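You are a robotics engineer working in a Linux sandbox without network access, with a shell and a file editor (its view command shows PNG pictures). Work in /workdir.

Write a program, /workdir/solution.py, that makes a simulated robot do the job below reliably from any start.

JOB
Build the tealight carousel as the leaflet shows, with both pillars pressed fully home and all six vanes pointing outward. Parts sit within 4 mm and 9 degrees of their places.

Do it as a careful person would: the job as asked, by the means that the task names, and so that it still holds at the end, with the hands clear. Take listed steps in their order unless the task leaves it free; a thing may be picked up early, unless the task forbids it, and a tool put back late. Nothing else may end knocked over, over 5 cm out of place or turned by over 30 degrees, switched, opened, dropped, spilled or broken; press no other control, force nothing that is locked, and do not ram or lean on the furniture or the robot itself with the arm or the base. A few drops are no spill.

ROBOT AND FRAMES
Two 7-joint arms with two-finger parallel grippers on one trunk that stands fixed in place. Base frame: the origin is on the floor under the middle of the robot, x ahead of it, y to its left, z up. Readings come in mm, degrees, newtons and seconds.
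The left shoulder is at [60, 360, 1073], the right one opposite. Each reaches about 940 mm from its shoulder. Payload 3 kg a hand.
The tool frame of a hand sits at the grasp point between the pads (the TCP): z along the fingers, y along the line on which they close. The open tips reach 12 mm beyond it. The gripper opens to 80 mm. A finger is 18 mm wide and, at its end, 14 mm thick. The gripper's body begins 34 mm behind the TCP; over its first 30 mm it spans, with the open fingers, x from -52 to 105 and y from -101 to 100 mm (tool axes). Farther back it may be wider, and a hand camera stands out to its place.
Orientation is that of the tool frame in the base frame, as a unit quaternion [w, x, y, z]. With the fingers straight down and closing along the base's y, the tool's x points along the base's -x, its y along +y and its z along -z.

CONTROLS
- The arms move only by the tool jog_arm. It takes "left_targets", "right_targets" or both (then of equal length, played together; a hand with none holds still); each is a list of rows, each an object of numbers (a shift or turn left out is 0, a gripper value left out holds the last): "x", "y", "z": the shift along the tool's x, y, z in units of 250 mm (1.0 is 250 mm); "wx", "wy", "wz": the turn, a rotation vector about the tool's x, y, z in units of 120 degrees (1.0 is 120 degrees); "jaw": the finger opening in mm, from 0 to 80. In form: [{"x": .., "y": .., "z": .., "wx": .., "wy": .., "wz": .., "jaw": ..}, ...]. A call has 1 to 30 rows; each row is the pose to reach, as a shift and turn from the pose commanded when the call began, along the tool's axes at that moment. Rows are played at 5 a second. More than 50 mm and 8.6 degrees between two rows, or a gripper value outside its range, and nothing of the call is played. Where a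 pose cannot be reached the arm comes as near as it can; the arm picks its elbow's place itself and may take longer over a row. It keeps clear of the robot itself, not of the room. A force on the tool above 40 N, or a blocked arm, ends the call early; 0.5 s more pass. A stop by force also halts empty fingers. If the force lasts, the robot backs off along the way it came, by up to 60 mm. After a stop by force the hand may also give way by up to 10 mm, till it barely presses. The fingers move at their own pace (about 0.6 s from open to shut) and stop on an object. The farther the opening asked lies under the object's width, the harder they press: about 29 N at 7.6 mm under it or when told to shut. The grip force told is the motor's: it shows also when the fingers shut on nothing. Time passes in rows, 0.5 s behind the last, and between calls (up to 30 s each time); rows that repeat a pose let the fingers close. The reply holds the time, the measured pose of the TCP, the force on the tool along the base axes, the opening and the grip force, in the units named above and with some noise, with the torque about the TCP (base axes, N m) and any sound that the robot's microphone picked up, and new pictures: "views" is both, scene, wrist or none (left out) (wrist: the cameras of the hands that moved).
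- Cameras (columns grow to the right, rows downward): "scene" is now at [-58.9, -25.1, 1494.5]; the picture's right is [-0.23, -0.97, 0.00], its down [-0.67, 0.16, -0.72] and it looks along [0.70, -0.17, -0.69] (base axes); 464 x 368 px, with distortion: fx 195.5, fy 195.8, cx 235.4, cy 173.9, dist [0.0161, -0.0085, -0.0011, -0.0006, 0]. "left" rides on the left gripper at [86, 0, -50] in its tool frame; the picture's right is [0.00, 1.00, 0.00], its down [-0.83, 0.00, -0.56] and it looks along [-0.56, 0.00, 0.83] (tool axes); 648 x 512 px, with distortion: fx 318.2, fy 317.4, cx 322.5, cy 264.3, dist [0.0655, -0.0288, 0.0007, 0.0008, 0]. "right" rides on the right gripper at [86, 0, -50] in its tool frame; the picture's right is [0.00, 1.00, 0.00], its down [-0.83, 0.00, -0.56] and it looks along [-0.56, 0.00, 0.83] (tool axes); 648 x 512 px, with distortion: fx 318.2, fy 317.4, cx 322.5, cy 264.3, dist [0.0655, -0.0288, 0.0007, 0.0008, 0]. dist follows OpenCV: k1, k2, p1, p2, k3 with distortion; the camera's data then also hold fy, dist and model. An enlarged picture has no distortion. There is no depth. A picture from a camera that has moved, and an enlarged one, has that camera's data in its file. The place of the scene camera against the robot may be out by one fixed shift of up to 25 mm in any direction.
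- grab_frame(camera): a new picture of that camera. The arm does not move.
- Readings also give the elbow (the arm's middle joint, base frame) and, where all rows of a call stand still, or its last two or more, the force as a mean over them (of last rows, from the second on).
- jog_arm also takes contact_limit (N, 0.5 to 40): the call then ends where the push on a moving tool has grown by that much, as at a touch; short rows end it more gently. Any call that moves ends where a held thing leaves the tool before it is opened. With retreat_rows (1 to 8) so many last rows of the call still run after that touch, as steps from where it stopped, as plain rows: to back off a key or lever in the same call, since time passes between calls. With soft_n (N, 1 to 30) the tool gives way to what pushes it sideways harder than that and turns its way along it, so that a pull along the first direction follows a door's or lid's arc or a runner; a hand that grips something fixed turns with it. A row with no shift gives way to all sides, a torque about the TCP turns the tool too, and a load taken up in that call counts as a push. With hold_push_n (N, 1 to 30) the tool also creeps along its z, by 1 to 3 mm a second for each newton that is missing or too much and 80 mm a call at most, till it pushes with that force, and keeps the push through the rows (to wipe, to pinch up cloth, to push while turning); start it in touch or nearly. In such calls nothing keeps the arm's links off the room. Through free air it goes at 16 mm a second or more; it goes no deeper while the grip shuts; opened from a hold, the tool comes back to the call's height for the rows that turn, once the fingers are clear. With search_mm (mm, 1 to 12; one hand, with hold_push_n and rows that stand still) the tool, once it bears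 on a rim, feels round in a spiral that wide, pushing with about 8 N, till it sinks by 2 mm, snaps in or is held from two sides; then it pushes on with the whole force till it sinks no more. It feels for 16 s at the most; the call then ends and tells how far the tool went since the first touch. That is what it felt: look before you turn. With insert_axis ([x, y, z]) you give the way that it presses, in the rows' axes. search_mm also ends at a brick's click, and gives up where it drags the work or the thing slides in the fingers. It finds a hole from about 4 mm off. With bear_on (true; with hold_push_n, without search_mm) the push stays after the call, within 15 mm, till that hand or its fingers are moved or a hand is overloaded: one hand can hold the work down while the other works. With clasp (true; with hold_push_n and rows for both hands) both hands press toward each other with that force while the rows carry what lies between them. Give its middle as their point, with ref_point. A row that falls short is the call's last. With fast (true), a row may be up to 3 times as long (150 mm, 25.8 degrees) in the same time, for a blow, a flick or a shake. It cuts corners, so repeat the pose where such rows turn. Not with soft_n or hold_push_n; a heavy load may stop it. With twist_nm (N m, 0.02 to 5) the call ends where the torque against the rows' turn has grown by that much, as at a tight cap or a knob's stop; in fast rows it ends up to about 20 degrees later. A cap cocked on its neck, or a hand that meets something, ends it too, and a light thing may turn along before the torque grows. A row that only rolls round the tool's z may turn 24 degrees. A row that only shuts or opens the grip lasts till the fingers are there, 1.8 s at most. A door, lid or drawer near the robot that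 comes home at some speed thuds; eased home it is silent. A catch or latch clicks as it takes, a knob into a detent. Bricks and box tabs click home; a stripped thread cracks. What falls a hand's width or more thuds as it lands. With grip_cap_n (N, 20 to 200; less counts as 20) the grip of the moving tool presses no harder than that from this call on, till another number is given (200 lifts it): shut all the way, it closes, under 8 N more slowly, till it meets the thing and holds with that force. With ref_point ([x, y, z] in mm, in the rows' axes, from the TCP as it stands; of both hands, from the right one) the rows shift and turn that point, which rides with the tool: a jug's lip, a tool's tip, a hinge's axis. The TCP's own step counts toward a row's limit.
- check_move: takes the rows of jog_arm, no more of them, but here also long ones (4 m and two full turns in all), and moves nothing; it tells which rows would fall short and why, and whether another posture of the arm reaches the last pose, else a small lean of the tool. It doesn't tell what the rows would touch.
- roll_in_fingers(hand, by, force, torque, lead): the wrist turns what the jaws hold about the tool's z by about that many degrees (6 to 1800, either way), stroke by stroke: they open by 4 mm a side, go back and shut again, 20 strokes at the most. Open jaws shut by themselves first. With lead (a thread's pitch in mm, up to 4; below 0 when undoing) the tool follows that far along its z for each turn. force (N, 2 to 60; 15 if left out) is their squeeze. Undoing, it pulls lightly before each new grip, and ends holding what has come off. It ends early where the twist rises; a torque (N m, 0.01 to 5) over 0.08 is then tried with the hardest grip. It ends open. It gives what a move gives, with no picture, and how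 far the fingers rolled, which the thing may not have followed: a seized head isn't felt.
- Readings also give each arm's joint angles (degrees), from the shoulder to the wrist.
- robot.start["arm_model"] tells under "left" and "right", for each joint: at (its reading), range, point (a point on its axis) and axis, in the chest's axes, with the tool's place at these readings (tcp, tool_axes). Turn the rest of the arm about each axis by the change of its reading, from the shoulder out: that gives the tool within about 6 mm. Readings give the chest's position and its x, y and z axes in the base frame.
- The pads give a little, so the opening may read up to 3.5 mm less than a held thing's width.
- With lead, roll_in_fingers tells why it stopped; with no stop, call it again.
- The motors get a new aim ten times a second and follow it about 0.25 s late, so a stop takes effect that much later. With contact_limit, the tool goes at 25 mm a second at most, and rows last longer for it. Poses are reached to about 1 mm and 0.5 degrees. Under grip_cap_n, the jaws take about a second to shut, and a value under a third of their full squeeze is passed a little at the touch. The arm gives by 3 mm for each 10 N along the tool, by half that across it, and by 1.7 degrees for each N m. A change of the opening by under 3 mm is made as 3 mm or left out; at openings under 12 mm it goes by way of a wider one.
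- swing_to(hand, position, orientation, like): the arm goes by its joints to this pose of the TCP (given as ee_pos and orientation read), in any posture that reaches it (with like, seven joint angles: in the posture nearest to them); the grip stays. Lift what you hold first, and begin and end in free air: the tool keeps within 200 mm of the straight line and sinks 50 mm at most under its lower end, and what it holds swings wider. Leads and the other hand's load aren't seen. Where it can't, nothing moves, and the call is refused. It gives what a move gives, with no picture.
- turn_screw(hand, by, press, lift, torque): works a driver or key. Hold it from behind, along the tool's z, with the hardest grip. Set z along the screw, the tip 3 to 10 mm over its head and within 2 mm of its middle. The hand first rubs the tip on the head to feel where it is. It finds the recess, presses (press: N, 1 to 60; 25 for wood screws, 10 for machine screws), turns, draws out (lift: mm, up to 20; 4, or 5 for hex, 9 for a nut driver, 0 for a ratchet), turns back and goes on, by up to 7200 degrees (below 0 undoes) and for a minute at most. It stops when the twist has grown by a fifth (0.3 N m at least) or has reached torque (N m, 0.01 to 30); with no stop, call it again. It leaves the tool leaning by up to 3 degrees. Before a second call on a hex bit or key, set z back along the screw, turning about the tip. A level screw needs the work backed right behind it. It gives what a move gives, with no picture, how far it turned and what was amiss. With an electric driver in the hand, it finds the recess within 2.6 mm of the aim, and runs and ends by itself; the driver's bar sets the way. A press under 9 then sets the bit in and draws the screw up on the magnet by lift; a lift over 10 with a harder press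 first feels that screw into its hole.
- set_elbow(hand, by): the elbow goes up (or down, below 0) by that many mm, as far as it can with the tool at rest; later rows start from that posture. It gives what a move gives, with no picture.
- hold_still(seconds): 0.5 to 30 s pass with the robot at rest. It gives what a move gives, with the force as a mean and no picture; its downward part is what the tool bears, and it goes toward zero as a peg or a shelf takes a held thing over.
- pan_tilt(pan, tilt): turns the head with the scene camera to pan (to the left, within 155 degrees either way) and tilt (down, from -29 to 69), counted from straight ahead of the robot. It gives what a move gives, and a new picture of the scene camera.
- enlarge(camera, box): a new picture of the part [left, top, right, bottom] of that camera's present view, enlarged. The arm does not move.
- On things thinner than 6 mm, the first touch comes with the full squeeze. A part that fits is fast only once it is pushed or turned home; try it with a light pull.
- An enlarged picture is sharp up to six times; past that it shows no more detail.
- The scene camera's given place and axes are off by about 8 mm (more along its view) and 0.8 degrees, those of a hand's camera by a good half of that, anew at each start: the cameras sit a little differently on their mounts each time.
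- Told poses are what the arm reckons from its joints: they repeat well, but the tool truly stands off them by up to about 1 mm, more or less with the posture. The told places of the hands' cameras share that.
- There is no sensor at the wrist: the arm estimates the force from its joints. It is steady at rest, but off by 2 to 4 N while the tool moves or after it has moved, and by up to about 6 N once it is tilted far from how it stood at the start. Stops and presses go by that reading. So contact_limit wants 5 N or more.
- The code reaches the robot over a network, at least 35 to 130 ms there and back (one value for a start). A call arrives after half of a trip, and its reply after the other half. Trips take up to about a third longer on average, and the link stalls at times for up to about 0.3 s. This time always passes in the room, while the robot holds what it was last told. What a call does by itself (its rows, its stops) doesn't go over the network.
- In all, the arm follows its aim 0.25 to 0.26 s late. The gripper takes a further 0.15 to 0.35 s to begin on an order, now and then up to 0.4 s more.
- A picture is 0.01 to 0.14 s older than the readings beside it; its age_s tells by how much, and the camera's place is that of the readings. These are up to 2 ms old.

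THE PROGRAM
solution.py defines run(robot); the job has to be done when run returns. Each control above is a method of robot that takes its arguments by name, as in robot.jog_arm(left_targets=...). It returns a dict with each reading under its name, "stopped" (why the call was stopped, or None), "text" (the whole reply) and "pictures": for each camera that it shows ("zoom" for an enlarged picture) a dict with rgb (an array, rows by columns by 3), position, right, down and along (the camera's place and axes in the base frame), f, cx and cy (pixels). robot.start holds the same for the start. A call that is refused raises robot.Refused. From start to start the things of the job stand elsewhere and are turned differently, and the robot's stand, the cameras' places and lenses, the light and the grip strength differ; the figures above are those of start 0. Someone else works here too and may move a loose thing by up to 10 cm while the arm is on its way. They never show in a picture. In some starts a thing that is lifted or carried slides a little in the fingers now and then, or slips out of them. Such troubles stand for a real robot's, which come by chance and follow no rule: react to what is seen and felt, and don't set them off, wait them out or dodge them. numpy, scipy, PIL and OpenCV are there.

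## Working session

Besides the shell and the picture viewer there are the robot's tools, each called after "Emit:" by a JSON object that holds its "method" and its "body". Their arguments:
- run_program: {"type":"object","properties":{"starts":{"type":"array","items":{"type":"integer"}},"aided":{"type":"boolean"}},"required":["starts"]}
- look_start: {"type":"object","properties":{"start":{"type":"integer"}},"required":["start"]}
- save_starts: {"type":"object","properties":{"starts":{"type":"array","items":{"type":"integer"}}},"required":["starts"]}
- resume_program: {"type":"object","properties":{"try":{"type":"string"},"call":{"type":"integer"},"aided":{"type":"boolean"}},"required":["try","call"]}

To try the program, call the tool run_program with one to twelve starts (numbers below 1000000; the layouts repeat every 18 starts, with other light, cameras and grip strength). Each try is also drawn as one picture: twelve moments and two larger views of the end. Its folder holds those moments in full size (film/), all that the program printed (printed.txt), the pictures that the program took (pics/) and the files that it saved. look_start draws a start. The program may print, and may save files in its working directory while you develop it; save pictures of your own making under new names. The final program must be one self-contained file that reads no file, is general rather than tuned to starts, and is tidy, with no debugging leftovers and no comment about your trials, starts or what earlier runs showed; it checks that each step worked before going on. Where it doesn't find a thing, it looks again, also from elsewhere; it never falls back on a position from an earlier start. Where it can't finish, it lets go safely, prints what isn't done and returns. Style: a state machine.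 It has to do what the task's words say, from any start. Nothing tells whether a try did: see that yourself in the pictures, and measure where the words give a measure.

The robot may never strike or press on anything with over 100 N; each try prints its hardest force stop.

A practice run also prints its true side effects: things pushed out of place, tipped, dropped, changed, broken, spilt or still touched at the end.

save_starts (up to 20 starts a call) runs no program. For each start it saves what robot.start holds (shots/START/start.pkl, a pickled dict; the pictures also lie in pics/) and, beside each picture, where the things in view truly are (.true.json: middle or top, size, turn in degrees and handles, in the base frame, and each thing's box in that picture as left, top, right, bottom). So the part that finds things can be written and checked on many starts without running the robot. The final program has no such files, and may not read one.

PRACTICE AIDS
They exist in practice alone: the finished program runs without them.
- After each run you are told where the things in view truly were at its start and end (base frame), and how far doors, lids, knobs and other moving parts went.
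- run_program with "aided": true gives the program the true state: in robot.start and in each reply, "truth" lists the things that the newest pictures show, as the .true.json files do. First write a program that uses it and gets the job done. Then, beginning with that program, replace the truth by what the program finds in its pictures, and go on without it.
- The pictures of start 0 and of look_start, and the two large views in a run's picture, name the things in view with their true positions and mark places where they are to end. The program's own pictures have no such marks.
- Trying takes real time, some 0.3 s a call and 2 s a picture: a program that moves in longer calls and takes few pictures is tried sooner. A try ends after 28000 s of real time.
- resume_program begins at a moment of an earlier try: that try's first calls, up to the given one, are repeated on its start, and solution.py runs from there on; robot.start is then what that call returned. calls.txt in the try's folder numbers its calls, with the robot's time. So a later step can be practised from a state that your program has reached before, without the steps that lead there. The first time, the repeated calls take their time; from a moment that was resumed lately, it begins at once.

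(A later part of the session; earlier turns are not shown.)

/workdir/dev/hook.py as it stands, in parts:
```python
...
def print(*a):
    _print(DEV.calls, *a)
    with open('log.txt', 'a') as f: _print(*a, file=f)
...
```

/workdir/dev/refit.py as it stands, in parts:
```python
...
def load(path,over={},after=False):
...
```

```bash
cd /workdir && cat src/f_cell.py
```

```text
# ---------------------------------------------------------------------------------------------------------------------
# The robot at its bench: readings, moves and pictures
# ---------------------------------------------------------------------------------------------------------------------

CAMERA_PLACE = np.array([86.0, 0, -50])
DOWNWARD = frame(-X, Y, -Z)
TRAVEL_GAP = 14.0


class Mishap(Exception):
    """A step didn't work out. The state machine takes stock and tries anew."""


class NoWay(Mishap):
    """A move couldn't be made, but nothing has been touched."""


def camera_turn(picture):
    return frame(picture["right"], picture["down"], picture["along"])


class Hand:
    """A gripper with its arm and its camera. The sag is how the tool stands off its told pose in this posture."""

    def __init__(self, name, start):
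        self.name = name
        self.arm = Arm(start["arm_model"][name], frame(*start["chest axes"], start["chest position"]))
        self.side = np.sign(self.arm.points[0, 1])
        self.lens = {key: value for key, value in start["pictures"][name].items() if key != "rgb"}
        self.frame_size = np.array(start["pictures"][name]["rgb"].shape[1::-1])
        self.mount = inverse(self.arm.tool) @ camera_turn(self.lens)
        self.mount[:3, 3] = CAMERA_PLACE
        self.mount_error, self.sag, self.cast = HERE, HERE, np.zeros(2)
        self.load, self.grip_width = None, 0.0
        self.read(start)

    def read(self, reply):
        w, x, y, z = reply[f"{self.name}_orientation"]
        self.reckon(frame(*Rotation.from_quat([x, y, z, w]).as_matrix().T, reply[f"{self.name}_ee_pos"]), self.sag)
        self.posture, self.opening = np.array(reply[f"{self.name}_joint angles"]), reply[f"{self.name}_width"]

    def reckon(self, told, sag):
        self.told, self.sag, self.tool = told, sag, sag @ told
        if self.load:
            self.load.pose = self.tool @ inverse(self.grip)

    def take(self, load):
        """Notes that the hand holds the load where that now is."""
        self.load, self.grip_width, load.grip = load, self.opening, inverse(load.pose) @ self.tool

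    def drop(self):
        self.load.grip = self.load = None

    @property
    def grip(self):
        return self.load.grip

    @property
    def camera(self):
        return self.tool @ self.mount @ self.mount_error

    def bodies(self, camera=True):
        return [Body(hand_shape(round(self.opening), camera), self.tool)] + self.arm.bodies(self.posture)

    def solids(self, postures, openings=None):
        """The arm, the hand and, unless openings are given, the present load, in each posture."""
        tools = self.arm.forward(postures)
        groups = [hand_solids(tools, self.opening if openings is None else openings), self.arm.solids(postures)]
        if self.load and openings is None:
            groups.append(self.load.shape.solids.at(tools @ inverse(self.grip)))
        return joined(groups)

    def window(self, points):
        """The box of the camera's picture that holds the points."""
        local = carry(inverse(self.camera), points)
        plane = np.clip(local[:, :2] / np.maximum(local[:, 2:], 10), -1.1, 1.1)
        plane *= 1 + np.polyval([self.lens["dist"][1], self.lens["dist"][0], 0], np.square(plane).sum(1))[:, None]
        pixels = np.clip(plane * self.lens["f"] + (self.lens["cx"], self.lens["cy"]), 0, self.frame_size)
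        size = self.frame_size * np.clip(((np.ptp(pixels, axis=0) + 16) / self.frame_size).max(), 1 / 6, 1)
        low = np.clip((pixels.min(0) + pixels.max(0) - size) / 2, 0, self.frame_size - size)
        return np.concatenate([low, low + size]).astype(int).tolist()


def effort(a, b):
    return length((a - b) * (2, 2, 1.5, 1.5, 0.8, 0.8, 0.5))


def legs(arm, start, end):
    """The line between two postures, cut into legs of rows that a jog can take."""
    tools = arm.forward(np.linspace(start, end, 41))
    paces = 40 * step_between(tools[:-1], tools[1:])
    count = int(max(length(paces[:, :3]).max() / 42, length(paces[:, 3:]).max() / 7.5, effort(start, end) / 25)) + 1
    rows = np.linspace(start, end, count + 1)[1:]
    return np.array_split(rows, count // 14 + 1) if effort(start, end) > 0.3 else []


def way_stations(arm, ends, count):
    """Postures that may lie on a way between the two ends: above or beside either, or high up between them."""
    near, between = np.repeat(ends, count, 0), ends[0] + RANDOM.uniform(0, 1, (count, 1)) * (ends[1] - ends[0])
    rises = np.tile(np.linspace(40, 280, count), 2)[:, None]
    above = (shift(rises * RANDOM.uniform((-0.4, -0.2, 1), (0, 0.2, 1), (2 * count, 3))
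                   - np.outer(RANDOM.choice([0, 0, 70], 2 * count), X)) @ arm.forward(near)
             @ shift(np.outer(RANDOM.choice([0, 0, 60], 2 * count), -Z)))
    beside = nudged(arm.forward(near), RANDOM.uniform(-1, 1, (2 * count, 6)) * (80, 110, 40, 12, 12, 12)
                    + (-50, 0, 40, 0, 0, 0))
    high = arm.forward(between)
    high[:, :3, 3] = origin(high) * Y + RANDOM.uniform((480, -150, 950), (700, 150, 1200), (count, 3))
    postures, reached = arm.solve(np.concatenate([above, beside, high]), np.concatenate([near, near, between]))
    return postures[reached]


class Cell:
    """The robot, and what it knows of the things around it."""

    def __init__(self, robot):
        self.robot = robot
        self.left, self.right = self.hands = Hand("left", robot.start), Hand("right", robot.start)
        self.fixtures, self.parts, self.top, self.settled = [], [], None, False

    def other(self, hand):
        return self.left if hand is self.right else self.right

    def scene(self, *but):
        return [body for body in self.fixtures + self.parts if body not in but]

    def at_rest(self, *but):
        """What stands or lies on the bench."""
        return self.scene(self.left.load, self.right.load, *but)

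    def stands_in_hole(self, part):
        bearers = [body.solids for body in self.at_rest(part) if body.shape in (RACKS, BASE, HUB)]
        return clearances(part.shape.solids.at(part.pose[None]), joined(bearers)).min() < -3

    def may_be_brushed(self, body):
        """Whether it is a loose, flat part that lies well on the table."""
        return (body.seat is None and body.shape in (TEALIGHT, BEAM, HUB, VANE)
                and carry(body.pose, body.shape.corners)[:, 0].min() > self.fixtures[0].pose[0, 3] + FRONT + 10)

    def lying_on(self, part):
        """The loose parts that would come up with this one."""
        lifted = part.shape.solids.at(shift(np.outer((0, 5, 10, 16, 24), Z)) @ part.pose)
        gaps = {body: clearances(lifted, body.solids).min(1) for body in self.at_rest(part, *self.fixtures)}
        return [body for body, gap in gaps.items() if not body.seat and gap[1:].min() < min(gap[0], -1.5)]

    def obstacles(self, hand):
        """The solids of the things at rest and of the other arm."""
        other = self.other(hand)
        return joined([body.solids for body in self.at_rest()] + [other.solids(other.posture)])

    def gap(self, hand):
        """How far the hand and its load are from its obstacles."""
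        movers = joined([body.solids for body in hand.bodies()[:1] + [hand.load] if body]).at(HERE[None])
        return clearances(movers, self.obstacles(hand)).min()

    def call(self, control, **arguments):
        try:
            reply = getattr(self.robot, control)(**arguments)
        except self.robot.Refused as refusal:
            raise NoWay(f"{control} was refused: {refusal}") from None
        self.settled = control == "hold_still"
        for hand in self.hands:
            hand.read(reply)
        for hand in self.hands:
            slipped_out = f"({hand.name} hand): the held thing left" in (reply["stopped"] or "")
            if hand.load and (slipped_out or hand.opening < 0.6 < hand.grip_width - 0.4):
                self.parts.remove(hand.load)
                hand.drop()
                raise Mishap(f"the {hand.name} hand has lost its load")
        return reply

    def settle(self):
        if not self.settled:
            self.call("hold_still", seconds=0.5)

    def set_jaws(self, hand, opening):
        for _ in range(2):
            self.call("jog_arm", **{f"{hand.name}_targets": [{"jaw": float(opening)}] * 4})
            if hand.opening > opening - 1.5 and (opening == 0 or hand.opening < opening + 3.5):
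                break

    def slide(self, hand, goal, stride=20.0, **guards):
        """Moves the tool straight to the goal, by the stride in each row. Returns why it stopped short, if it did."""
        step = step_between(hand.tool, goal)
        count = min(int(max(length(step[:3]) / stride, length(step[3:]) / 7)) + 1, 29)
        return self.jog(hand, nudged(hand.tool, np.outer([*range(1, count + 1), count], step / count)), **guards)

    def jog(self, hand, tools, **guards):
        rows = step_between(HERE, inverse(hand.tool) @ tools) / np.repeat([250, 120], 3)
        rows = [dict(zip(("x", "y", "z", "wx", "wy", "wz"), row)) for row in rows.tolist()]
        return self.call("jog_arm", **{f"{hand.name}_targets": rows}, **guards)["stopped"]

    def press_down(self, hand, force, pull, rows):
        """Bears down with the force for so many rows, while the tool is shifted sideways by the pull."""
        tools = shift(np.outer(np.linspace(0, 1, rows), pull)) @ hand.tool
        return self.jog(hand, tools, hold_push_n=force, insert_axis=(-Z @ hand.tool[:3, :3]).tolist())

    def slide_freely(self, hand, goal, stride=20.0, **guards):
        stopped = self.slide(hand, goal, stride, **guards)
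        if length(step_between(hand.tool, goal)) > (2.5 if stopped else 6):
            raise Mishap(f"the {hand.name} hand was held up: {stopped}")

    def clear_posture(self, hand, tool):
        """A posture with the tool at this pose, or above it where that is too near to things; None if there is none."""
        postures, usable = hand.arm.solve(shift(np.outer((0, 50, 100, 160, 220), Z)) @ tool)
        for body in self.at_rest():
            usable &= clearances(hand.solids(postures), body.solids, 25.0).min(1) >= 25
        return postures[usable.argmax()] if usable.any() else None

    def park(self, hand):
        posture = self.clear_posture(hand, shift((610 if hand.load else 540, hand.side * 440, 1060)) @ DOWNWARD)
        if posture is not None:
            self.follow(hand, self.way(hand, posture))

    def travel(self, hand, posture, *further):
        """Brings the arm into the posture. The other one, if empty, makes room for that and the further postures."""
        other = self.other(hand)
        gap = clearances(hand.solids(np.array([posture, *further])), other.solids(other.posture), 30.0).min()
        if gap < 25 and not other.load:
            self.park(other)
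        elif gap < 0:
            raise NoWay(f"the {other.name} hand is in the way")
        try:
            way = self.way(hand, posture)
        except NoWay:
            if other.load:
                raise
            self.park(other)
            way = self.way(hand, posture)
        self.follow(hand, way)

    def try_travel(self, hand, posture):
        try:
            self.travel(hand, posture)
        except NoWay:
            return False
        return True

    def follow(self, hand, way):
        """Jogs the tool along the legs of the way.

        The elbow strays meanwhile, so a leg is cut short where that would bring it near to things. A swing may take any
        detour, so it serves only to bring the elbow back.
        """
        arm, others = hand.arm, self.obstacles(hand)
        while way:
            hand.reckon(hand.told, HERE)
            leg, tools = way[0], np.concatenate([hand.tool[None], arm.forward(way[0])])
            gaps = clearances(arm.solids(leg), others, 80.0)
            strayed = clearances(arm.solids(arm.trace(tools[1:], hand.posture)), others, TRAVEL_GAP)
            count = max(int(np.append((strayed < np.minimum(gaps - 6, TRAVEL_GAP)).any(1), True).argmax()), 1)
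            stopped = self.jog(hand, tools[1:count + 1])
            if stopped:
                self.slide(hand, tools[max(length(step_between(tools, hand.tool)).argmin() - 2, 0)])
            elif arm.apart(hand.posture, leg[count - 1]) > (8 if gaps[count - 1:].min() < 70 else 25):
                stopped = self.swing(hand, leg[count - 1])
            if stopped or length(step_between(tools[count], hand.tool)) > 8:
                raise (Mishap if stopped else NoWay)(f"the {hand.name} arm was held up: {stopped or 'out of reach'}")
            way = [leg[count:]] * (count < len(leg)) + way[1:]

    def swing(self, hand, posture):
        tool = hand.arm.forward(posture)
        orientation = np.roll(Rotation.from_matrix(tool[:3, :3]).as_quat(), 1).tolist()
        with contextlib.suppress(NoWay):
            return self.call("swing_to", hand=hand.name, position=origin(tool).tolist(), orientation=orientation,
                             like=posture.tolist())["stopped"]

    def way(self, hand, goal):
        """The legs of a short way to the goal that keeps the travel gap, or what gap its ends have."""
        arm, others = hand.arm, self.obstacles(hand)
        ends = np.array([arm.solve(hand.told[None], hand.posture[None])[0][0], goal])
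        needed = clearances(hand.solids(ends), others, TRAVEL_GAP).min(0) - 1.5
        front = min(self.fixtures[0].pose[0, 3] + FRONT + 30 if hand.load else 0,
                    origin(arm.forward(ends))[:, 0].min() - 5)

        def clear(postures):
            over_bench = origin(arm.forward(postures))[:, 0] > front
            return over_bench & (clearances(hand.solids(postures), others, TRAVEL_GAP) >= needed).all(1)

        def passable(a, b):
            return clear(np.linspace(a, b, int(effort(a, b) / 2.5) + 3)).all()

        if passable(*ends):
            return legs(arm, *ends)
        for count in (6, 10, 16, 24):
            stops = way_stations(arm, ends, count)
            stops = np.concatenate([ends, stops[clear(stops)]])
            i, j = np.triu_indices(len(stops), 1)
            for share in (0.5, 0.2, 0.8):
                hopeful = clear(stops[i] + share * (stops[j] - stops[i]))
                i, j = i[hopeful], j[hopeful]
            costs = np.zeros((len(stops), len(stops)))
            costs[i, j] = costs[j, i] = effort(stops[i], stops[j]) + 12
            for _ in range(60):
                onward = csgraph.dijkstra(costs, indices=1, return_predecessors=True)[1]
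                path = [0]
                while onward[path[-1]] >= 0:
                    path.append(onward[path[-1]])
                blocked = [(i, j) for i, j in itertools.pairwise(path) if not passable(stops[i], stops[j])]
                if not blocked:
                    break
                for i, j in blocked:
                    costs[i, j] = costs[j, i] = 0
            if len(path) > 1 and not blocked:
                return [leg for i, j in itertools.pairwise(path) for leg in legs(arm, stops[i], stops[j])]
        raise NoWay(f"no free way for the {hand.name} arm")

    def look(self, hand, points=None):
        """A picture from the hand's camera, enlarged to these points if any are given."""
        self.settle()
        box_ = [0, 0, *hand.frame_size.tolist()] if points is None else hand.window(points)
        picture = self.robot.enlarge(camera=hand.name, box=box_)["pictures"]["zoom"]
        # The picture's axes tell the tool's orientation more finely than the readings do.
        hand.reckon(frame(*hand.mount[:3, :3] @ camera_turn(picture)[:3, :3].T, origin(hand.told)), hand.sag)
        return View(picture, hand.camera, hand.name, hand.cast, self.blockers(hand))

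    def blockers(self, hand):
        """What of the robot may stand in the sight of the hand's camera."""
        return hand.bodies(False)[:1] + self.other(hand).bodies()
```

```bash
cd /workdir && cat runs/039_start97/printed.txt; grep -n -B3 -A6 "SQUARE" runs/037_start79/log.txt runs/035_start61/log.txt runs/*_start25/log.txt | cut -c1-260; cat dev/spot.py; cat dev/refit.py
```

```text
While in state 'single_out': there is no way to get at a vane.
While in state 'single_out': there is no way to get at a vane.
While in state 'single_out': there is no way to get at a vane.
While in state 'single_out': there is no way to get at a vane.
While in state 'single_out': there is no way to get at a vane.
While in state 'single_out': there is no way to get at a vane.
While in state 'single_out': there is no way to get at a vane.
While in state 'single_out': there is no way to get at a vane.
While in state 'single_out': there is no way to get at a vane.
While in state 'single_out': there is no way to get at a vane.
While in state 'single_out': there is no way to get at a vane.
While in state 'single_out': there is no way to get at a vane.
While in state 'single_out': there is no way to get at a vane.
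While in state 'single_out': there is no way to get at a vane.
Not in place: vane.
runs/037_start79/log.txt-210-560  883s    m080 turn 0.85 [0.1 0.5 0.1 -0.0 -0.1 -0.0] | hub 0.92 [-1.1 -0.5 1.6 -0.4 0.2 0.1] misfit [0.5 1.6 0.5] drift [0.1 -1.0 1.1]
runs/037_start79/log.txt-211-560  883s APPROACH right vane cost 18.3 at [867.0 -556.4 755.0] tilt 15 w 12.8 skew [-18.8 0.0 41.3] part tilt 83
runs/037_start79/log.txt-212-567  922s    m081 vane 0.95 [1.5 -0.6 -0.3 0.6 0.2 1.1] drift 
runs/037_start79/log.txt:213:567  922s SQUARE_UP 
runs/037_start79/log.txt-214-571  930s SURVEY 
runs/037_start79/log.txt-215-584  948s    LEG left 5 apart 26 [35.4 9.9 -17.8 109.4 3.3 61.2 40.0] [28.4 26.0 2.6 85.5 -1.2 68.5 38.8] off [12.1 0.8 -15.1 -0.4 7.0 0.6 -4.0] [0.2 -0.0 -0.8 0.2 0.1 0.0]
runs/037_start79/log.txt-216-589  956s    LEG left 9 apart 32 [17.7 31.3 11.5 79.3 -7.0 64.7 -34.8] [20.4 35.4 3.4 73.4 -3.4 61.2 -105.3] off [-11.5 1.4 16.6 -0.1 -11.9 0.9 5.8] [-0.5 -0.4 -0.6 0.3 -0.2 0.1]
runs/037_start79/log.txt-217-598  968s    LEG right 5 apart 37 [14.1 0.9 -18.9 120.6 0.4 58.4 -7.3] [-5.5 31.6 -1.3 78.2 0.7 70.2 -2.9] off [14.4 1.7 -19.5 -0.6 10.9 1.1 -5.8] [0.2 -0.5 0.6 -0.3 0.1 0.1]
runs/037_start79/log.txt-218-606  982s    LEG right 13 apart 29 [3.4 31.0 1.7 78.0 -1.5 71.2 3.3] [9.9 34.6 1.6 71.9 -1.0 73.5 -84.9] off [-10.8 1.1 15.6 -0.2 -9.4 0.8 4.3] [-0.5 0.1 0.4 -0.0 0.2 0.2]
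runs/037_start79/log.txt-219-609  984s    confirm: gone [] moved [('tree', '[-0.5 -2.4 -0.4 -0.5 0.0 -4.3]'), ('tree', '[-0.1 2.5 -0.2 0.2 0.3 -8.0]')]
--
runs/035_start61/log.txt-211-566  862s    m081 turn 0.84 [0.1 0.2 0.0 0.0 -0.1 -0.1] | hub 0.90 [-0.1 0.4 0.6 0.1 -0.1 -0.4] misfit [0.3 0.5 0.1] drift [-0.7 0.5 0.4]
runs/035_start61/log.txt-212-566  862s APPROACH right vane cost 18.6 at [869.4 -558.5 755.3] tilt 20 w 12.8 skew [-22.0 0.0 39.0] part tilt 84
runs/035_start61/log.txt-213-571  896s    m082 vane 0.95 [-1.2 0.3 0.4 0.5 -1.0 0.2] drift 
runs/035_start61/log.txt:214:571  896s SQUARE_UP 
runs/035_start61/log.txt-215-573  901s    STOP jog_arm stopped in row 2 (right hand): the force on the tool passed its limit at 40 N (the readings are from after the
runs/035_start61/log.txt-216-575  905s SURVEY 
runs/035_start61/log.txt-217-590  927s    LEG left 13 apart 26 [23.5 33.7 3.1 75.6 -5.7 64.0 -54.0] [16.3 36.8 2.8 72.3 -8.3 57.1 -155.6] off [-9.2 1.1 13.4 -0.3 -9.8 1.1 4.1] [-0.2 -0.2 -0.9 0.3 0.1 -0.4]
runs/035_start61/log.txt-218-598  936s    LEG right 5 apart 34 [15.6 2.5 -15.7 118.8 0.3 58.8 -1.1] [-8.5 29.8 -1.6 81.1 0.9 69.1 -13.3] off [13.8 1.8 -18.4 -0.8 10.1 1.2 -5.7] [0.7 0.3 0.1 0.1 0.2 0.3]
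runs/035_start61/log.txt-219-609  950s    confirm: gone [] moved [('hub', '[2.4 -1.4 -0.1 0.4 0.7 -0.4]'), ('finial', '[2.2 -1.0 0.8 0.5 0.0 -12.0]')]
runs/035_start61/log.txt-220-609  950s    search vane colour 0.91 edges 0.91 doubt 0.00 [871.1 -571.3 743.9] tilt 83
--
runs/029_start25/log.txt-231-611  978s    m086 turn 0.83 [-0.3 -0.5 -0.1 0.1 -0.5 -0.0] | hub 0.89 [-2.3 -0.9 0.1 0.2 0.1 -0.0] misfit [0.3 0.2 0.3] drift [-1.2 -1.4 -0.4]
runs/029_start25/log.txt-232-611  978s APPROACH right vane cost 15.8 at [868.6 -556.5 754.5] tilt 18 w 12.8 skew [-20.6 -0.0 40.2] part tilt 83
runs/029_start25/log.txt-233-617 1000s    m087 vane 0.94 [-0.3 -0.0 -0.2 0.9 -0.0 0.7] drift 
runs/029_start25/log.txt:234:617 1000s SQUARE_UP 
runs/029_start25/log.txt-235-621 1009s SURVEY 
runs/029_start25/log.txt-236-643 1041s    LEG right 7 apart 33 [14.5 1.1 -19.1 120.5 0.6 58.4 9.9] [-8.8 38.0 -1.2 67.8 0.8 74.2 -16.8] off [11.3 1.5 -17.3 -0.5 11.2 1.0 -5.2] [-0.2 -0.4 -0.4 0.1 0.2 -0.1]
runs/029_start25/log.txt-237-651 1054s    LEG right 13 apart 32 [2.4 32.7 3.6 75.3 -2.7 72.2 -12.9] [10.8 38.4 1.8 65.7 -1.2 75.9 -99.9] off [-10.9 1.5 17.2 -0.5 -11.1 0.7 4.9] [0.8 0.9 -0.1 0.1 -0.1 0.1]
runs/029_start25/log.txt-238-654 1057s    confirm: gone [] moved [('hub', '[1.7 3.2 0.0 -0.4 0.8 0.2]')]
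runs/029_start25/log.txt-239-654 1057s    search vane colour 0.85 edges 0.93 doubt 0.00 [862.3 -564.0 743.0] tilt 84
runs/029_start25/log.txt-240-654 1057s    parts 20 seated 14 top 739.0 [795.2 -24.4 739.0]
runs/029_start25/log.txt-241-654 1057s APPROACH right vane cost 17.1 at [878.2 -559.7 755.3] tilt 22 w 12.8 skew [-22.0 0.0 38.5] part tilt 84
runs/029_start25/log.txt-242-658 1078s    m088 vane 0.96 [-0.7 1.1 0.0 0.9 -0.5 0.2] drift 
runs/029_start25/log.txt:243:658 1078s SQUARE_UP 
runs/029_start25/log.txt-244-662 1087s SURVEY 
runs/029_start25/log.txt-245-678 1112s    LEG left 12 apart 35 [18.0 30.1 9.2 81.4 -8.2 61.8 -70.2] [17.6 36.5 3.4 73.1 -7.1 56.1 -161.7] off [-12.1 1.4 17.4 0.0 -12.6 1.2 6.0] [-1.0 0.2 -0.4 -0.2 -0.1 0.0]
runs/029_start25/log.txt-246-685 1121s    LEG right 5 apart 30 [12.2 5.3 -16.2 115.5 2.1 59.2 -23.6] [-6.3 36.0 -0.8 71.1 0.5 72.9 -29.8] off [10.8 1.3 -16.0 -0.6 9.7 0.9 -4.4] [-0.3 -1.9 0.8 -0.2 0.1 -0.3]
runs/029_start25/log.txt-247-690 1128s    LEG right 8 apart 25 [3.2 34.5 -10.6 73.5 6.2 72.7 36.9] [1.7 32.1 -5.3 76.2 2.9 71.9 100.1] off [10.0 1.0 -13.8 0.1 7.9 0.4 -4.3] [-0.5 -0.9 0.4 -0.0 -0.2 0.1]
runs/029_start25/log.txt-248-695 1137s    LEG right 13 apart 41 [-1.8 32.9 9.0 75.2 -5.3 72.3 17.3] [10.0 33.0 1.9 74.5 -1.1 72.5 -72.1] off [-15.6 2.0 22.0 -0.0 -13.0 0.9 6.5] [-0.2 -0.7 -0.8 -0.2 0.0 0.0]
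runs/029_start25/log.txt-249-698 1140s    confirm: gone [] moved []
"""spot.py RUN x y z [r] [first last]: crops of all pictures that show a spot"""
import sys,glob,json,cv2,numpy as np,os
run=sys.argv[1]; p=np.array(list(map(float,sys.argv[2:5]))); r=float(sys.argv[5]) if len(sys.argv)>5 else 90
lo,hi=(int(sys.argv[6]),int(sys.argv[7])) if len(sys.argv)>7 else (0,9999)
out=[]
for f in sorted(glob.glob(f'/workdir/runs/{run}/pics/*.json'),key=lambda f:int(os.path.basename(f).split('_')[0])):
    n=int(os.path.basename(f).split('_')[0])
    if not lo<=n<=hi: continue
    j=json.load(open(f)); d=p-j['position']; z=d@j['along']
    if z<30: continue
    u=j['cx']+j['f']*(d@j['right'])/z; v=j['cy']+j['f']*(d@j['down'])/z
    im=cv2.imread(f[:-5]+'.png'); h,w=im.shape[:2]
    if not (0<u<w and 0<v<h): continue
    s=80/(j['f']*r/z); M=np.array([[s,0,80-s*u],[0,s,80-s*v]])
    c=cv2.warpAffine(im,M,(160,160)); cv2.putText(c,str(n),(2,14),0,0.5,(0,255,255),1); out.append(c)
print(len(out))
out=out[-48:]
while len(out)%8: out.append(0*out[0])
cv2.imwrite('/workdir/dev/mont.png',np.vstack([np.hstack(out[i:i+8]) for i in range(0,len(out),8)]))
import glob,pickle,sys
exec('\n\n'.join(open(f).read() for f in sorted(glob.glob('/workdir/src/*.py'))))
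np.set_printoptions(precision=1,suppress=True,linewidth=200)
SH={S.name:S for S in list(KIT)+[RACKS,BENCH,SURROUNDINGS]}
def f1(v): return '[' + ' '.join('%.1f' % x for x in np.ravel(v)) + ']'
def load(path,over={},after=False):
    d=pickle.load(open(path,'rb')); S=dict(SH,**over); loose={}
    for n,before,grip,sl,aft in d['loose']:
        b=Body(S[n],aft if after else before); b.grip=grip; loose[b]=sl
    scene=[Body(S[n],p) for n,p in d['scene']]+list(loose); views=[]
    for v in d['views']:
        bl=[Body(hand_shape(round(o),h!=v['hand']),t) for h,t,o in d['hands']]
        views.append(View(dict(rgb=cv2.imdecode(v['jpg'],1),f=v['f'],cx=v['cx'],cy=v['cy']),v['pose'],v['hand'],v['cast'],bl))
    return loose,views,scene,d
def refit(path,over={},after=False,slack={},out=None,reaches=None,times=1):
    loose,views,scene,d=load(path,over,after); before={b:b.pose for b in loose}; piv={b:b.pivot for b in loose}
    loose={b:slack.get(b.shape.name,s) for b,s in loose.items()}
    for _ in range(times): sup=fit(loose,views,scene,reaches or d['reaches'],d['drift'])[0]
    txt=' | '.join('%s %.2f %s'%(b.shape.name[:4],sup[b],f1(step_between(HERE,inverse(piv[b])@b.pose@inverse(before[b])@piv[b]))) for b in loose)
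    if out:
        ims=[]
        for v in views:
            v.pose=v.fitted; im=np.clip(v.rgb[...,::-1]*1.2,0,255).astype('u1').copy()
            for b in loose:
                pts=outline(b,v,scene,200)[0]
                if len(pts):
                    for x,y in v.project(carry(b.pose,pts))[0]: cv2.circle(im,(int(x*16),int(y*16)),8,(255,255,0),-1,cv2.LINE_AA,4)
            ims.append(cv2.resize(im[::-1,::-1],(648,512)))
        cv2.imwrite(out,np.hstack(ims))
    return txt,sup,loose
class Fake:
    Refused=Exception
    def __init__(s,start): s.start=start
def load_sv(path):
    d=pickle.load(open(path,'rb')); cp=d['cp']; b=Builder(Fake(cp['start'])); c=b.cell
    c.fixtures=[Body(S,cp['anchor']) for S in (RACKS,BENCH,SURROUNDINGS)]; c.top=cp['anchor'][2,3]; c.parts=[Body(SH[n],p) for n,p in cp['parts']]
    for s,(i,pr) in zip(b.seats,cp['seats']): s.fill(None if i is None else c.parts[i]); s.pressed=pr
    views=[]
    for v in d['views']:
        bl=[Body(SH[n] if n in SH else Shape(n,[Lump(x) for x in L]),p) for n,p,L in v['blockers']]
        views.append(View(dict(rgb=cv2.imdecode(v['jpg'],1),f=v['f'],cx=v['cx'],cy=v['cy']),v['pose'],v['hand'],v['cast'],bl))
    for i in d['held']: c.parts[i].grip=HERE; c.right.load=c.parts[i]
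    return b,views
def sheet(views,bodies,scene,out='/workdir/pics/m.png',cols=3):
    ims=[]
    for v in views:
        im=np.clip(v.rgb[...,::-1]*1.1,0,255).astype('u1').copy()
        for b in bodies:
            pts=outline(b,v,scene,120)[0]
            if len(pts):
                for x,y in v.project(carry(b.pose,pts))[0]: cv2.circle(im,(int(x*16),int(y*16)),6,(255,255,0),-1,cv2.LINE_AA,4)
        ims.append(cv2.resize(im[::-1,::-1],(648,512)))
    ims+=[ims[0]*0]*(-len(ims)%cols)
    cv2.imwrite(out,np.vstack([np.hstack(ims[i:i+cols]) for i in range(0,len(ims),cols)]))
def load_cp(path):
    cp=pickle.load(open(path,'rb')); b=Builder(Fake(cp['start'])); c=b.cell
    c.fixtures=[Body(S,cp['anchor']) for S in (RACKS,BENCH,SURROUNDINGS)]; c.top=cp['anchor'][2,3]; c.parts=[Body(SH[n],p) for n,p in cp['parts']]
    for s,(i,pr) in zip(b.seats,cp['seats']): s.fill(None if i is None else c.parts[i]); s.pressed=pr
    return b
```

```bash
cd /workdir && grep -h -B4 "SQUARE" runs/03[3-8]*/log.txt | grep APPROACH | cut -c1-200; sed -n 345,520p src/g_planner.py
```

```text
626 1010s APPROACH right vane cost 12.8 at [927.4 -443.6 764.6] tilt 38 w 6.5 skew [11.3 0.0 -45.3] part tilt 28
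872 1386s APPROACH right vane cost 17.6 at [596.4 -559.8 756.2] tilt 7 w 12.8 skew [14.7 0.0 39.5] part tilt 83
566  862s APPROACH right vane cost 18.6 at [869.4 -558.5 755.3] tilt 20 w 12.8 skew [-22.0 0.0 39.0] part tilt 84
637  959s APPROACH right vane cost 18.3 at [893.4 -559.5 757.0] tilt 35 w 1.8 skew [10.2 0.0 47.3] part tilt 82
630 1053s APPROACH right vane cost 20.8 at [731.3 -575.5 757.4] tilt 3 w 12.8 skew [-10.7 -0.0 -53.7] part tilt 83
568  881s APPROACH right vane cost 23.0 at [924.6 -543.1 759.4] tilt 38 w 1.8 skew [-1.7 0.0 -56.8] part tilt 81
983 1656s APPROACH right vane cost 18.5 at [828.7 -571.2 755.9] tilt 15 w 12.8 skew [4.0 0.0 47.6] part tilt 82
560  883s APPROACH right vane cost 18.3 at [867.0 -556.4 755.0] tilt 15 w 12.8 skew [-18.8 0.0 41.3] part tilt 83
639 1042s APPROACH right vane cost 17.9 at [893.0 -558.8 757.6] tilt 35 w 1.8 skew [10.5 0.0 47.3] part tilt 82
728 1246s APPROACH right vane cost 20.2 at [731.1 -575.9 756.0] tilt 2 w 12.8 skew [-8.9 0.0 -54.7] part tilt 83
603  973s APPROACH right vane cost 22.3 at [924.1 -542.6 758.3] tilt 38 w 1.8 skew [-2.4 0.0 -56.7] part tilt 81
        """
        shape, best = hand.load.shape, Move(np.inf, None, None)
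        makeshifts = shape.usual + shape.fallen + [shape.grounded(DOWNWARD @ inverse(hand.grip))]
        rests = [*zip(GRASPS[shape].rests, lying), *((rest, UNSTEADY) for rest in makeshifts)]
        for rest, onward in sorted(rests, key=lambda entry: entry[1]):
            hands = hand_solids((rest @ hand.grip)[None], np.array([hand.opening + PLAY]))
            drop = max(1 - clearances(hands, BARE_TABLE).min(), 0)
            toll = STOP_COST + onward + drop / 2 + slant(rest @ hand.grip) / 90
            if drop > MOST_DROP or toll > best.cost:
                continue
            spots = RANDOM.uniform((FRONT, -320, 0), (0, 110, 0), (count, 3)) + origin(self.cell.fixtures[0].pose)
            poses = shift(spots + drop * Z) @ about(Z, RANDOM.uniform(0, 360, count)) @ rest
            gaps, costs = self.room(hand.load, poses)
            costs = np.where(gaps > 8, toll + costs, np.inf)
            k = np.argsort(costs)[:300]
            reaching, postures = self.reach(hand, raised(poses[k], 3.0) @ hand.grip, np.full(len(k), hand.opening))
            i = (costs[k] + reaching).argmin()
            best = min(best, Move(costs[k[i]] + reaching[i], poses[k[i]], postures[i]), key=lambda move: move.cost)
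        return best

    def room(self, part, poses):
        """For each pose of the part on the table, its gap to other things and a cost for an unsafe or awkward place."""
        cell = self.cell
        others = joined([body.solids for body in cell.at_rest(part) if body.shape is not BENCH])
        gaps = clearances(part.shape.solids.at(poses), others, 90.0)
        tall = origin(others.poses)[:, 2] > cell.top + 45
        too_far = np.maximum(length(origin(poses) - cell.right.arm.points[0]) - 760, 0)
        to_edge = carry(poses, part.shape.corners)[..., 0].min(1) - cell.fixtures[0].pose[0, 3] - FRONT
        may_fall = np.where(to_edge > 20, 2 * np.exp(-np.abs(to_edge) / 25), BLOCKED)
        return gaps.min(1), np.exp(-gaps / np.where(tall, 40, 15)).sum(1) + too_far / 25 + may_fall

    def touches(self, hand, part, count=6000):
        """Tool poses with the fingertips on the top of a flat part, their costs and the arm's postures."""
        spots = carry(part.pose, DRAG_SPOTS[part.shape])
        for spot in spots:
            drops = [enter for _, _, enter, leave in lumps_on_rays(spot + 50 * Z, spot[None], [part]) if enter < leave]
            spot[2] += 50 * (1 - np.min(drops))
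        spins = about(Z, RANDOM.uniform(0, 360, (2, 4 * count)))
        turns = spins[0] @ about(Y, RANDOM.uniform(0, 55, 4 * count)) @ spins[1] @ DOWNWARD
        found = [np.zeros((0, 4, 4)), np.zeros(0), np.zeros((0, 7))]
        for size in (8, 5, 3, 0):
            tools = fingertips_on(spots[RANDOM.integers(len(spots), size=len(turns))], turns)
            tools = tools[self.worth_a_try(hand, tools)][:count]
            if not len(tools):
                break
            costs, postures = self.reach(hand, raised(tools, 5.0), np.full(len(tools), -PLAY))
            found = [np.concatenate(pair) for pair in zip(found, (tools, costs + slant(tools) / 30, postures))]
            turns = np.repeat(found[0][np.argsort(found[1])[:30]], 10, 0)
            turns = turn(rotvec(turn(RANDOM.normal(size=(len(turns), 3)) * size) @ turns))
        return found

    def drag(self, part, held):
        """The best way to pull a flat part, with the fingertips on its top, to where it is easier to pick up."""
        cell, start, best = self.cell, part.pose, Drag(np.inf, None, None)
        if part.shape not in DRAG_SPOTS or cell.stands_in_hole(part):
            return best
        # A vane's blade lies aslant, and is apt to skid from under the fingertips.
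        toll = STOP_COST + AWKWARD * (part.shape is VANE)
        pulls = about(Z, RANDOM.uniform(0, 360, 900))[:, :3, 0] * (25 + 195 * RANDOM.uniform(0, 1, (900, 1)) ** 2)
        gaps, costs = zip(*(self.room(part, shift(share * pulls) @ start) for share in np.linspace(0, 1, 9)))
        on_table = costs[-1] < BLOCKED
        free = on_table & (np.min(gaps, 0) > min(gaps[0][0], 6) - 1)
        free = free if free.any() else on_table & (np.min(gaps, 0) > min(gaps[0][0], 1) - 1)
        pulls = pulls[free][np.argsort(costs[-1][free] + RANDOM.exponential(8.0, free.sum()))][:40]
        for hand in cell.hands:
            tools, reaching, postures = self.touches(hand, part)
            k = np.argsort(reaching)[:min(100, (reaching < BLOCKED).sum())]
            for pull in pulls if len(k) else ():
                way = [shift(share * pull) @ tools[k] for share in np.linspace(0, 1, 9)]
                way += [raised(way[-1], DRAG_LIFT), backed(raised(way[-1], DRAG_LIFT), BACK_OFF - DRAG_LIFT)]
                costs = toll + reaching[k] + self.follow(hand, postures[k], way, 0, part) + length(pull) / 150
                if costs.min() < best.cost:
                    i, part.pose = k[costs.argmin()], shift(pull) @ start
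                    cost, part.pose = costs.min() + self.best_pick(part, held).cost, start
                    touch = inverse(start) @ tools[i]
                    best = min(best, Drag(cost, Pick(cost, hand, part, touch, touch, 0, 0, postures[i]), pull),
                               key=lambda drag: drag.cost)
        return best

    def swap(self, giver, held, count=2500):
        """The best way to pass the giver's load to the other hand."""
        cell, grasps = self.cell, GRASPS[giver.load.shape]
        taker = cell.other(giver)
        costs = (grasps.beside(giver.grip, giver.opening, grasps.spins) + (grasps.costs + held[taker])[:, None]).ravel()
        grips, widths = grasps.every(grasps.spins), np.repeat(grasps.widths, len(grasps.spins))
        tools = Rotation.random(4 * count, RANDOM).as_matrix()
        tools = tools[(tools[:, 2, 2] < 0.3) & (tools[:, 1, 2] * giver.side < 0)][:count]
        spots = RANDOM.uniform((-185, -110, 130), (-70, 90, 290), (len(tools), 3)) + origin(cell.fixtures[0].pose)
        tools, turns = shift(spots), tools
        tools[:, :3, :3] = turns
        postures, reached = giver.arm.solve(tools)
        strains = giver.arm.strain(postures) + (spots[:, 2] - cell.top) / 300
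        k = np.flatnonzero(reached & (strains < 2.2))
        others = joined([body.solids for body in cell.at_rest()])
        k = k[clearances(giver.solids(postures[k]), others, 25.0).min(1) >= 25]
        tools, postures, strains = tools[k], postures[k], strains[k]
        best = Swap(np.inf, *[None] * 4)
        for i in np.argsort(costs)[:12]:
            if SWAP_COST + costs[i] < best.cost:
                goals = tools @ inverse(giver.grip) @ grips[i]
                taking, reached = taker.arm.solve(goals)
                reached &= goals[:, 1, 2] * taker.side < 0
                totals = np.where(reached, 0.6 * (strains + taker.arm.strain(taking)), np.inf)
                k = np.argsort(totals)[:40]
                waiting, reached = taker.arm.solve(backed(goals[k]), taking[k])
                leaving, left = giver.arm.solve(backed(tools[k]), postures[k])
                movers = joined([taker.solids(at, widths[i] + PLAY) for at in (taking[k], waiting)]
                                + [giver.solids(leaving, giver.opening + PLAY)])
                gaps = np.min([clearances(movers, others, 25.0).min(1),
                               clearances(taker.arm.solids(taking[k]), giver.solids(postures[k]), 25.0).min(1),
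                               clearances(giver.arm.solids(postures[k]), taker.solids(taking[k]), 25.0).min(1)], 0)
                totals = np.where(reached & left & (gaps >= 25), SWAP_COST + costs[i] + totals[k], np.inf)
                j = totals.argmin()
                best = min(best, Swap(totals[j], grips[i], widths[i], postures[k[j]], waiting[j]), key=lambda s: s.cost)
        return best

    def spin(self, part, height, width, degrees):
        """The best way to take the part by its axis, from above at this height, and to turn it by the degrees."""
        pitches, picks = np.repeat([0, -12, 12, -24, 24.0], len(ALL_ROUND)), []
        grips = np.tile(ALL_ROUND, (5, 1, 1)) @ shift(height * Z) @ DOWNWARD @ about_pads(np.outer(pitches, Y))
        way = [part.pose @ about(Z, so_far) @ grips for so_far in np.linspace(0, degrees, 9)]
        for hand in self.cell.hands:
            costs, postures = self.reach(hand, way[0], np.full(len(grips), width), [part])
            costs += self.follow(hand, postures, way + [backed(way[-1])], width + PLAY, part) + np.square(pitches / 20)
            best = costs.argmin()
            picks.append(Pick(costs[best], hand, part, grips[best], grips[best], width, width, postures[best]))
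        return min(picks, key=lambda pick: pick.cost)

    def poke(self, part, point):
        """The best way to set one tip of the shut fingers on this point of the part, from above."""
        pitches = RANDOM.choice([0, -8, 8, -16, 16, -24, 24], 400)
        turns = about(Z, RANDOM.uniform(0, 360, 400)) @ DOWNWARD @ about(Y, pitches)
        grips, picks = fingertips_on(point, turns) @ shift(-4.5 * Y), []
        for hand in self.cell.hands:
            costs, postures = self.reach(hand, part.pose @ grips, np.full(len(grips), -PLAY), [part])
            costs += np.square(pitches / 12)
            best = costs.argmin()
            picks.append(Pick(costs[best], hand, part, grips[best], grips[best], 0, 0, postures[best]))
        return min(picks, key=lambda pick: pick.cost)

    def vantage(self, hand, points, subject, keep_clear, distance=190.0, count=4000):
        """Postures from which the hand's camera sees the points from low down, crosswise to the other hand's camera.

        The subject doesn't count as hiding them. The other arm must be free to take the postures to keep clear.
        """
        cell, other, centre = self.cell, self.cell.other(hand), points.mean(0)
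        distances = distance * RANDOM.uniform(1, 2.3, count)
        sights = about(Z, RANDOM.uniform(-150, 150, count)) @ about(Y, RANDOM.uniform(12, 80, count))
        rolls = RANDOM.uniform(-40, 40, count) + RANDOM.choice([0, 0, 180], count)
        cameras = (shift(centre) @ sights @ frame(Y, Z, X) @ shift(np.outer(-distances, Z)) @ about(Z, rolls)
                   @ about(X, RANDOM.uniform(-18, 0, count)))
        tools = cameras @ inverse(hand.mount)
        tools = tools[hand.arm.may_reach(tools) & ((tools[:, 1, 3] - centre[1]) * hand.side > 50)]
        postures, reached = hand.arm.solve(tools)
        postures = np.concatenate([hand.posture[None], postures[reached]])
        hands = [other.solids(posture) for posture in (other.posture, *keep_clear)]
        others = joined([body.solids for body in cell.at_rest()] + hands)
        usable = clearances(hand.solids(postures), others, 30.0).min(1) >= 30
        usable[0] = clearances(hand.solids(postures[:1]), joined(hands), 30.0).min() >= 25
        postures, stays = postures[usable], np.flatnonzero(usable) == 0
        cameras = hand.arm.forward(postures) @ hand.mount
        eyes = origin(cameras)
        costs = length(eyes - centre) / 250 + 0.3 * hand.arm.strain(postures) - 0.3 * stays
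        for shunned in (unit((origin(other.camera) - centre) * (1, 1, 0)), Z):
            costs += 1.5 * np.square(unit(eyes - centre) @ shunned)
        screens = cell.at_rest(subject) + other.bodies()
        for point in points:
            local = carry(inverse(cameras), point)[:, 0]
            away = local[:, :2] / np.maximum(local[:, 2:], 1)
            outside = (np.abs(away[:, 0]) > 0.85) | (away[:, 1] < -0.7) | (away[:, 1] > 0.35)
            hidden = np.zeros(len(eyes), bool)
            for _, _, enter, leave in lumps_on_rays(point, eyes, screens):
                hidden |= (enter < 1) & (leave > np.maximum(enter, 0.03))
            costs += np.where(outside, 6, 4 * hidden) / len(points)
        return postures[np.argsort(costs)[:3]]
```

```bash
cd /workdir && python3 - <<'E'
import glob,json,os,numpy as np
fs=sorted(glob.glob('runs/039_start97/pics/*.json'),key=lambda f:int(os.path.basename(f).split('_')[0]))
for f in fs:
    j=json.load(open(f)); p=np.array(j['position'])
    if p[1]<-440 and p[2]<950 and p[0]>740: print(os.path.basename(f),p.round(),{k:v for k,v in j.items() if k in('t','time','age_s')})
print(json.load(open(fs[5])))
E
python3 - <<'E'
import pickle
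d=pickle.load(open('/workdir/dev/s97.pkl','rb')); print(d.keys())
E
grep -n enlarge runs/039_start97/calls.txt | awk '{print NR, $0}' | sed -n '150,200p' | tr '\n' ';'
```

```text
632_zoom.json [ 904. -585.  882.] {'age_s': 0.05}
682_zoom.json [ 742. -578.  842.] {'age_s': 0.027}
740_zoom.json [ 827. -504.  890.] {'age_s': 0.033}
746_zoom.json [ 826. -505.  876.] {'age_s': 0.051}
{'position': [543.4, -380.6, 1099.7], 'right': [-0.0048, 1.0, 0.0024], 'down': [0.8271, 0.0026, 0.562], 'along': [0.562, 0.0046, -0.8271], 'f': 327.0, 'cx': 323.3, 'cy': 265.4, 'age_s': 0.028}
dict_keys(['anchor', 'parts', 'after', 'tool'])
150 522:522 793.8 s enlarge;151 528:528 806.6 s enlarge;152 529:529 807.9 s enlarge;153 530:530 808.0 s enlarge;154 533:533 811.1 s enlarge;155 534:534 811.1 s enlarge;156 539:539 818.8 s enlarge;157 540:540 818.9 s enlarge;158 548:548 833.5 s enlarge;159 553:553 841.6 s enlarge;160 557:557 846.6 s enlarge;161 561:561 853.6 s enlarge;162 562:562 855.5 s enlarge;163 563:563 855.5 s enlarge;164 566:566 861.4 s enlarge;165 567:567 861.5 s enlarge;166 572:572 872.5 s enlarge;167 573:573 872.7 s enlarge;168 581:581 900.9 s enlarge;169 589:589 915.1 s enlarge;170 594:594 922.5 s enlarge;171 597:597 925.5 s enlarge;172 600:600 928.2 s enlarge;173 605:605 936.9 s enlarge;174 608:608 940.8 s enlarge;175 611:611 943.5 s enlarge;176 615:615 948.3 s enlarge;177 620:620 956.6 s enlarge;178 624:624 971.8 s enlarge;179 629:629 979.7 s enlarge;180 637:637 996.7 s enlarge;181 638:638 996.9 s enlarge;182 639:639 997.0 s enlarge;183 645:645 1007.1 s enlarge;184 652:652 1021.0 s enlarge;185 653:653 1021.3 s enlarge;186 654:654 1021.4 s enlarge;187 660:660 1031.3 s enlarge;188 664:664 1037.5 s enlarge;189 669:669 1048.1 s enlarge;190 670:670 1050.1 s enlarge;191 671:671 1050.2 s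 enlarge;192 674:674 1053.1 s enlarge;193 675:675 1053.2 s enlarge;194 680:680 1061.1 s enlarge;195 681:681 1061.2 s enlarge;196 686:686 1068.6 s enlarge;197 691:691 1076.7 s enlarge;198 698:698 1086.4 s enlarge;199 705:705 1099.2 s enlarge;200 706:706 1101.0 s enlarge;
```

```bash
cd /workdir && ls runs/039_start97/pics | sort -n | tr '\n' ' ' | cut -c1-3000; sed -n '572,590p' runs/039_start97/calls.txt; python3 - <<'E'
import json
for n in (626,632,634,636):
    try: print(n,json.load(open(f'/workdir/runs/039_start97/pics/{n}_zoom.json')))
    except Exception as e: print(n,e)
E
```

```text
000_left.json 000_left.png 000_right.json 000_right.png 000_scene.json 000_scene.png 003_zoom.json 003_zoom.png 007_zoom.json 007_zoom.png 010_zoom.json 010_zoom.png 014_zoom.json 014_zoom.png 021_zoom.json 021_zoom.png 024_zoom.json 024_zoom.png 028_zoom.json 028_zoom.png 032_zoom.json 032_zoom.png 038_zoom.json 038_zoom.png 047_zoom.json 047_zoom.png 053_zoom.json 053_zoom.png 066_zoom.json 066_zoom.png 080_zoom.json 080_zoom.png 086_zoom.json 086_zoom.png 090_zoom.json 090_zoom.png 097_zoom.json 097_zoom.png 098_zoom.json 098_zoom.png 099_zoom.json 099_zoom.png 102_zoom.json 102_zoom.png 103_zoom.json 103_zoom.png 109_zoom.json 109_zoom.png 110_zoom.json 110_zoom.png 116_zoom.json 116_zoom.png 122_zoom.json 122_zoom.png 125_zoom.json 125_zoom.png 133_zoom.json 133_zoom.png 134_zoom.json 134_zoom.png 135_zoom.json 135_zoom.png 139_zoom.json 139_zoom.png 140_zoom.json 140_zoom.png 145_zoom.json 145_zoom.png 146_zoom.json 146_zoom.png 151_zoom.json 151_zoom.png 157_zoom.json 157_zoom.png 160_zoom.json 160_zoom.png 169_zoom.json 169_zoom.png 170_zoom.json 170_zoom.png 171_zoom.json 171_zoom.png 174_zoom.json 174_zoom.png 175_zoom.json 175_zoom.png 181_zoom.json 181_zoom.png 182_zoom.json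 182_zoom.png 191_zoom.json 191_zoom.png 196_zoom.json 196_zoom.png 202_zoom.json 202_zoom.png 206_zoom.json 206_zoom.png 207_zoom.json 207_zoom.png 208_zoom.json 208_zoom.png 212_zoom.json 212_zoom.png 213_zoom.json 213_zoom.png 218_zoom.json 218_zoom.png 219_zoom.json 219_zoom.png 226_zoom.json 226_zoom.png 231_zoom.json 231_zoom.png 234_zoom.json 234_zoom.png 240_zoom.json 240_zoom.png 241_zoom.json 241_zoom.png 242_zoom.json 242_zoom.png 245_zoom.json 245_zoom.png 246_zoom.json 246_zoom.png 249_zoom.json 249_zoom.png 250_zoom.json 250_zoom.png 253_zoom.json 253_zoom.png 254_zoom.json 254_zoom.png 260_zoom.json 260_zoom.png 261_zoom.json 261_zoom.png 272_zoom.json 272_zoom.png 277_zoom.json 277_zoom.png 284_zoom.json 284_zoom.png 294_zoom.json 294_zoom.png 300_zoom.json 300_zoom.png 308_zoom.json 308_zoom.png 313_zoom.json 313_zoom.png 314_zoom.json 314_zoom.png 315_zoom.json 315_zoom.png 318_zoom.json 318_zoom.png 319_zoom.json 319_zoom.png 324_zoom.json 324_zoom.png 325_zoom.json 325_zoom.png 331_zoom.json 331_zoom.png 332_zoom.json 332_zoom.png 340_zoom.json 340_zoom.png 347_zoom.json 347_zoom.png 353_zoom.json 353_zoom.png 358_zoom.json 358_zoom.png 359_zoom.json 359_zoom.png 360_zoom.json 360_zoom.png 361_zoom.json 361_zoom.png 364_zoom.json 364_zoom.png 365_zoom.json 365_zoom.png 368_zoom.json 368_zoom.png 369_zoom.json 369_zoom.png 372_zoom.json 372_zoom.png 373_zoom.json 373_zoom.png 379_zoom.json 379_zoom.png 380_zoom.json 380_zoom.png 387_zoom.json 387_zoom.png 392_zoom.json 392_zoom.png 396_zoom.json 396_zoom.png 400_zoom.json 400_zoom.png 401_zoom.json 401_zoom.png 402_zoom.json 402_zoom.png 405_zoom.json 405_zoom.png 406_zoom.json 406_zoom.png 411_zoom.json 411_zoom.png 412_zoom.json 412_zoom.png 417_zoom.json 417_zoom.png 427_zoom.json 427_zoom.png
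572 872.5 s enlarge
573 872.7 s enlarge
574 890.3 s jog_arm
575 891.3 s jog_arm
576 893.6 s jog_arm
577 896.4 s jog_arm
578 898.2 s swing_to
579 899.7 s jog_arm
580 900.8 s hold_still
581 900.9 s enlarge
582 903.9 s jog_arm
583 905.9 s jog_arm
584 907.6 s jog_arm
585 909.8 s jog_arm
586 912.0 s jog_arm
587 914.0 s jog_arm
588 915.0 s hold_still
589 915.1 s enlarge
590 917.7 s jog_arm
626 [Errno 2] No such file or directory: '/workdir/runs/039_start97/pics/626_zoom.json'
632 {'position': [903.5, -585.3, 881.9], 'right': [-0.6, -0.8, -0.0029], 'down': [-0.7739, 0.5795, 0.2552], 'along': [-0.2025, 0.1553, -0.9669], 'f': 618.7, 'cx': 383.0, 'cy': 354.8, 'age_s': 0.05}
634 [Errno 2] No such file or directory: '/workdir/runs/039_start97/pics/634_zoom.json'
636 [Errno 2] No such file or directory: '/workdir/runs/039_start97/pics/636_zoom.json'
```

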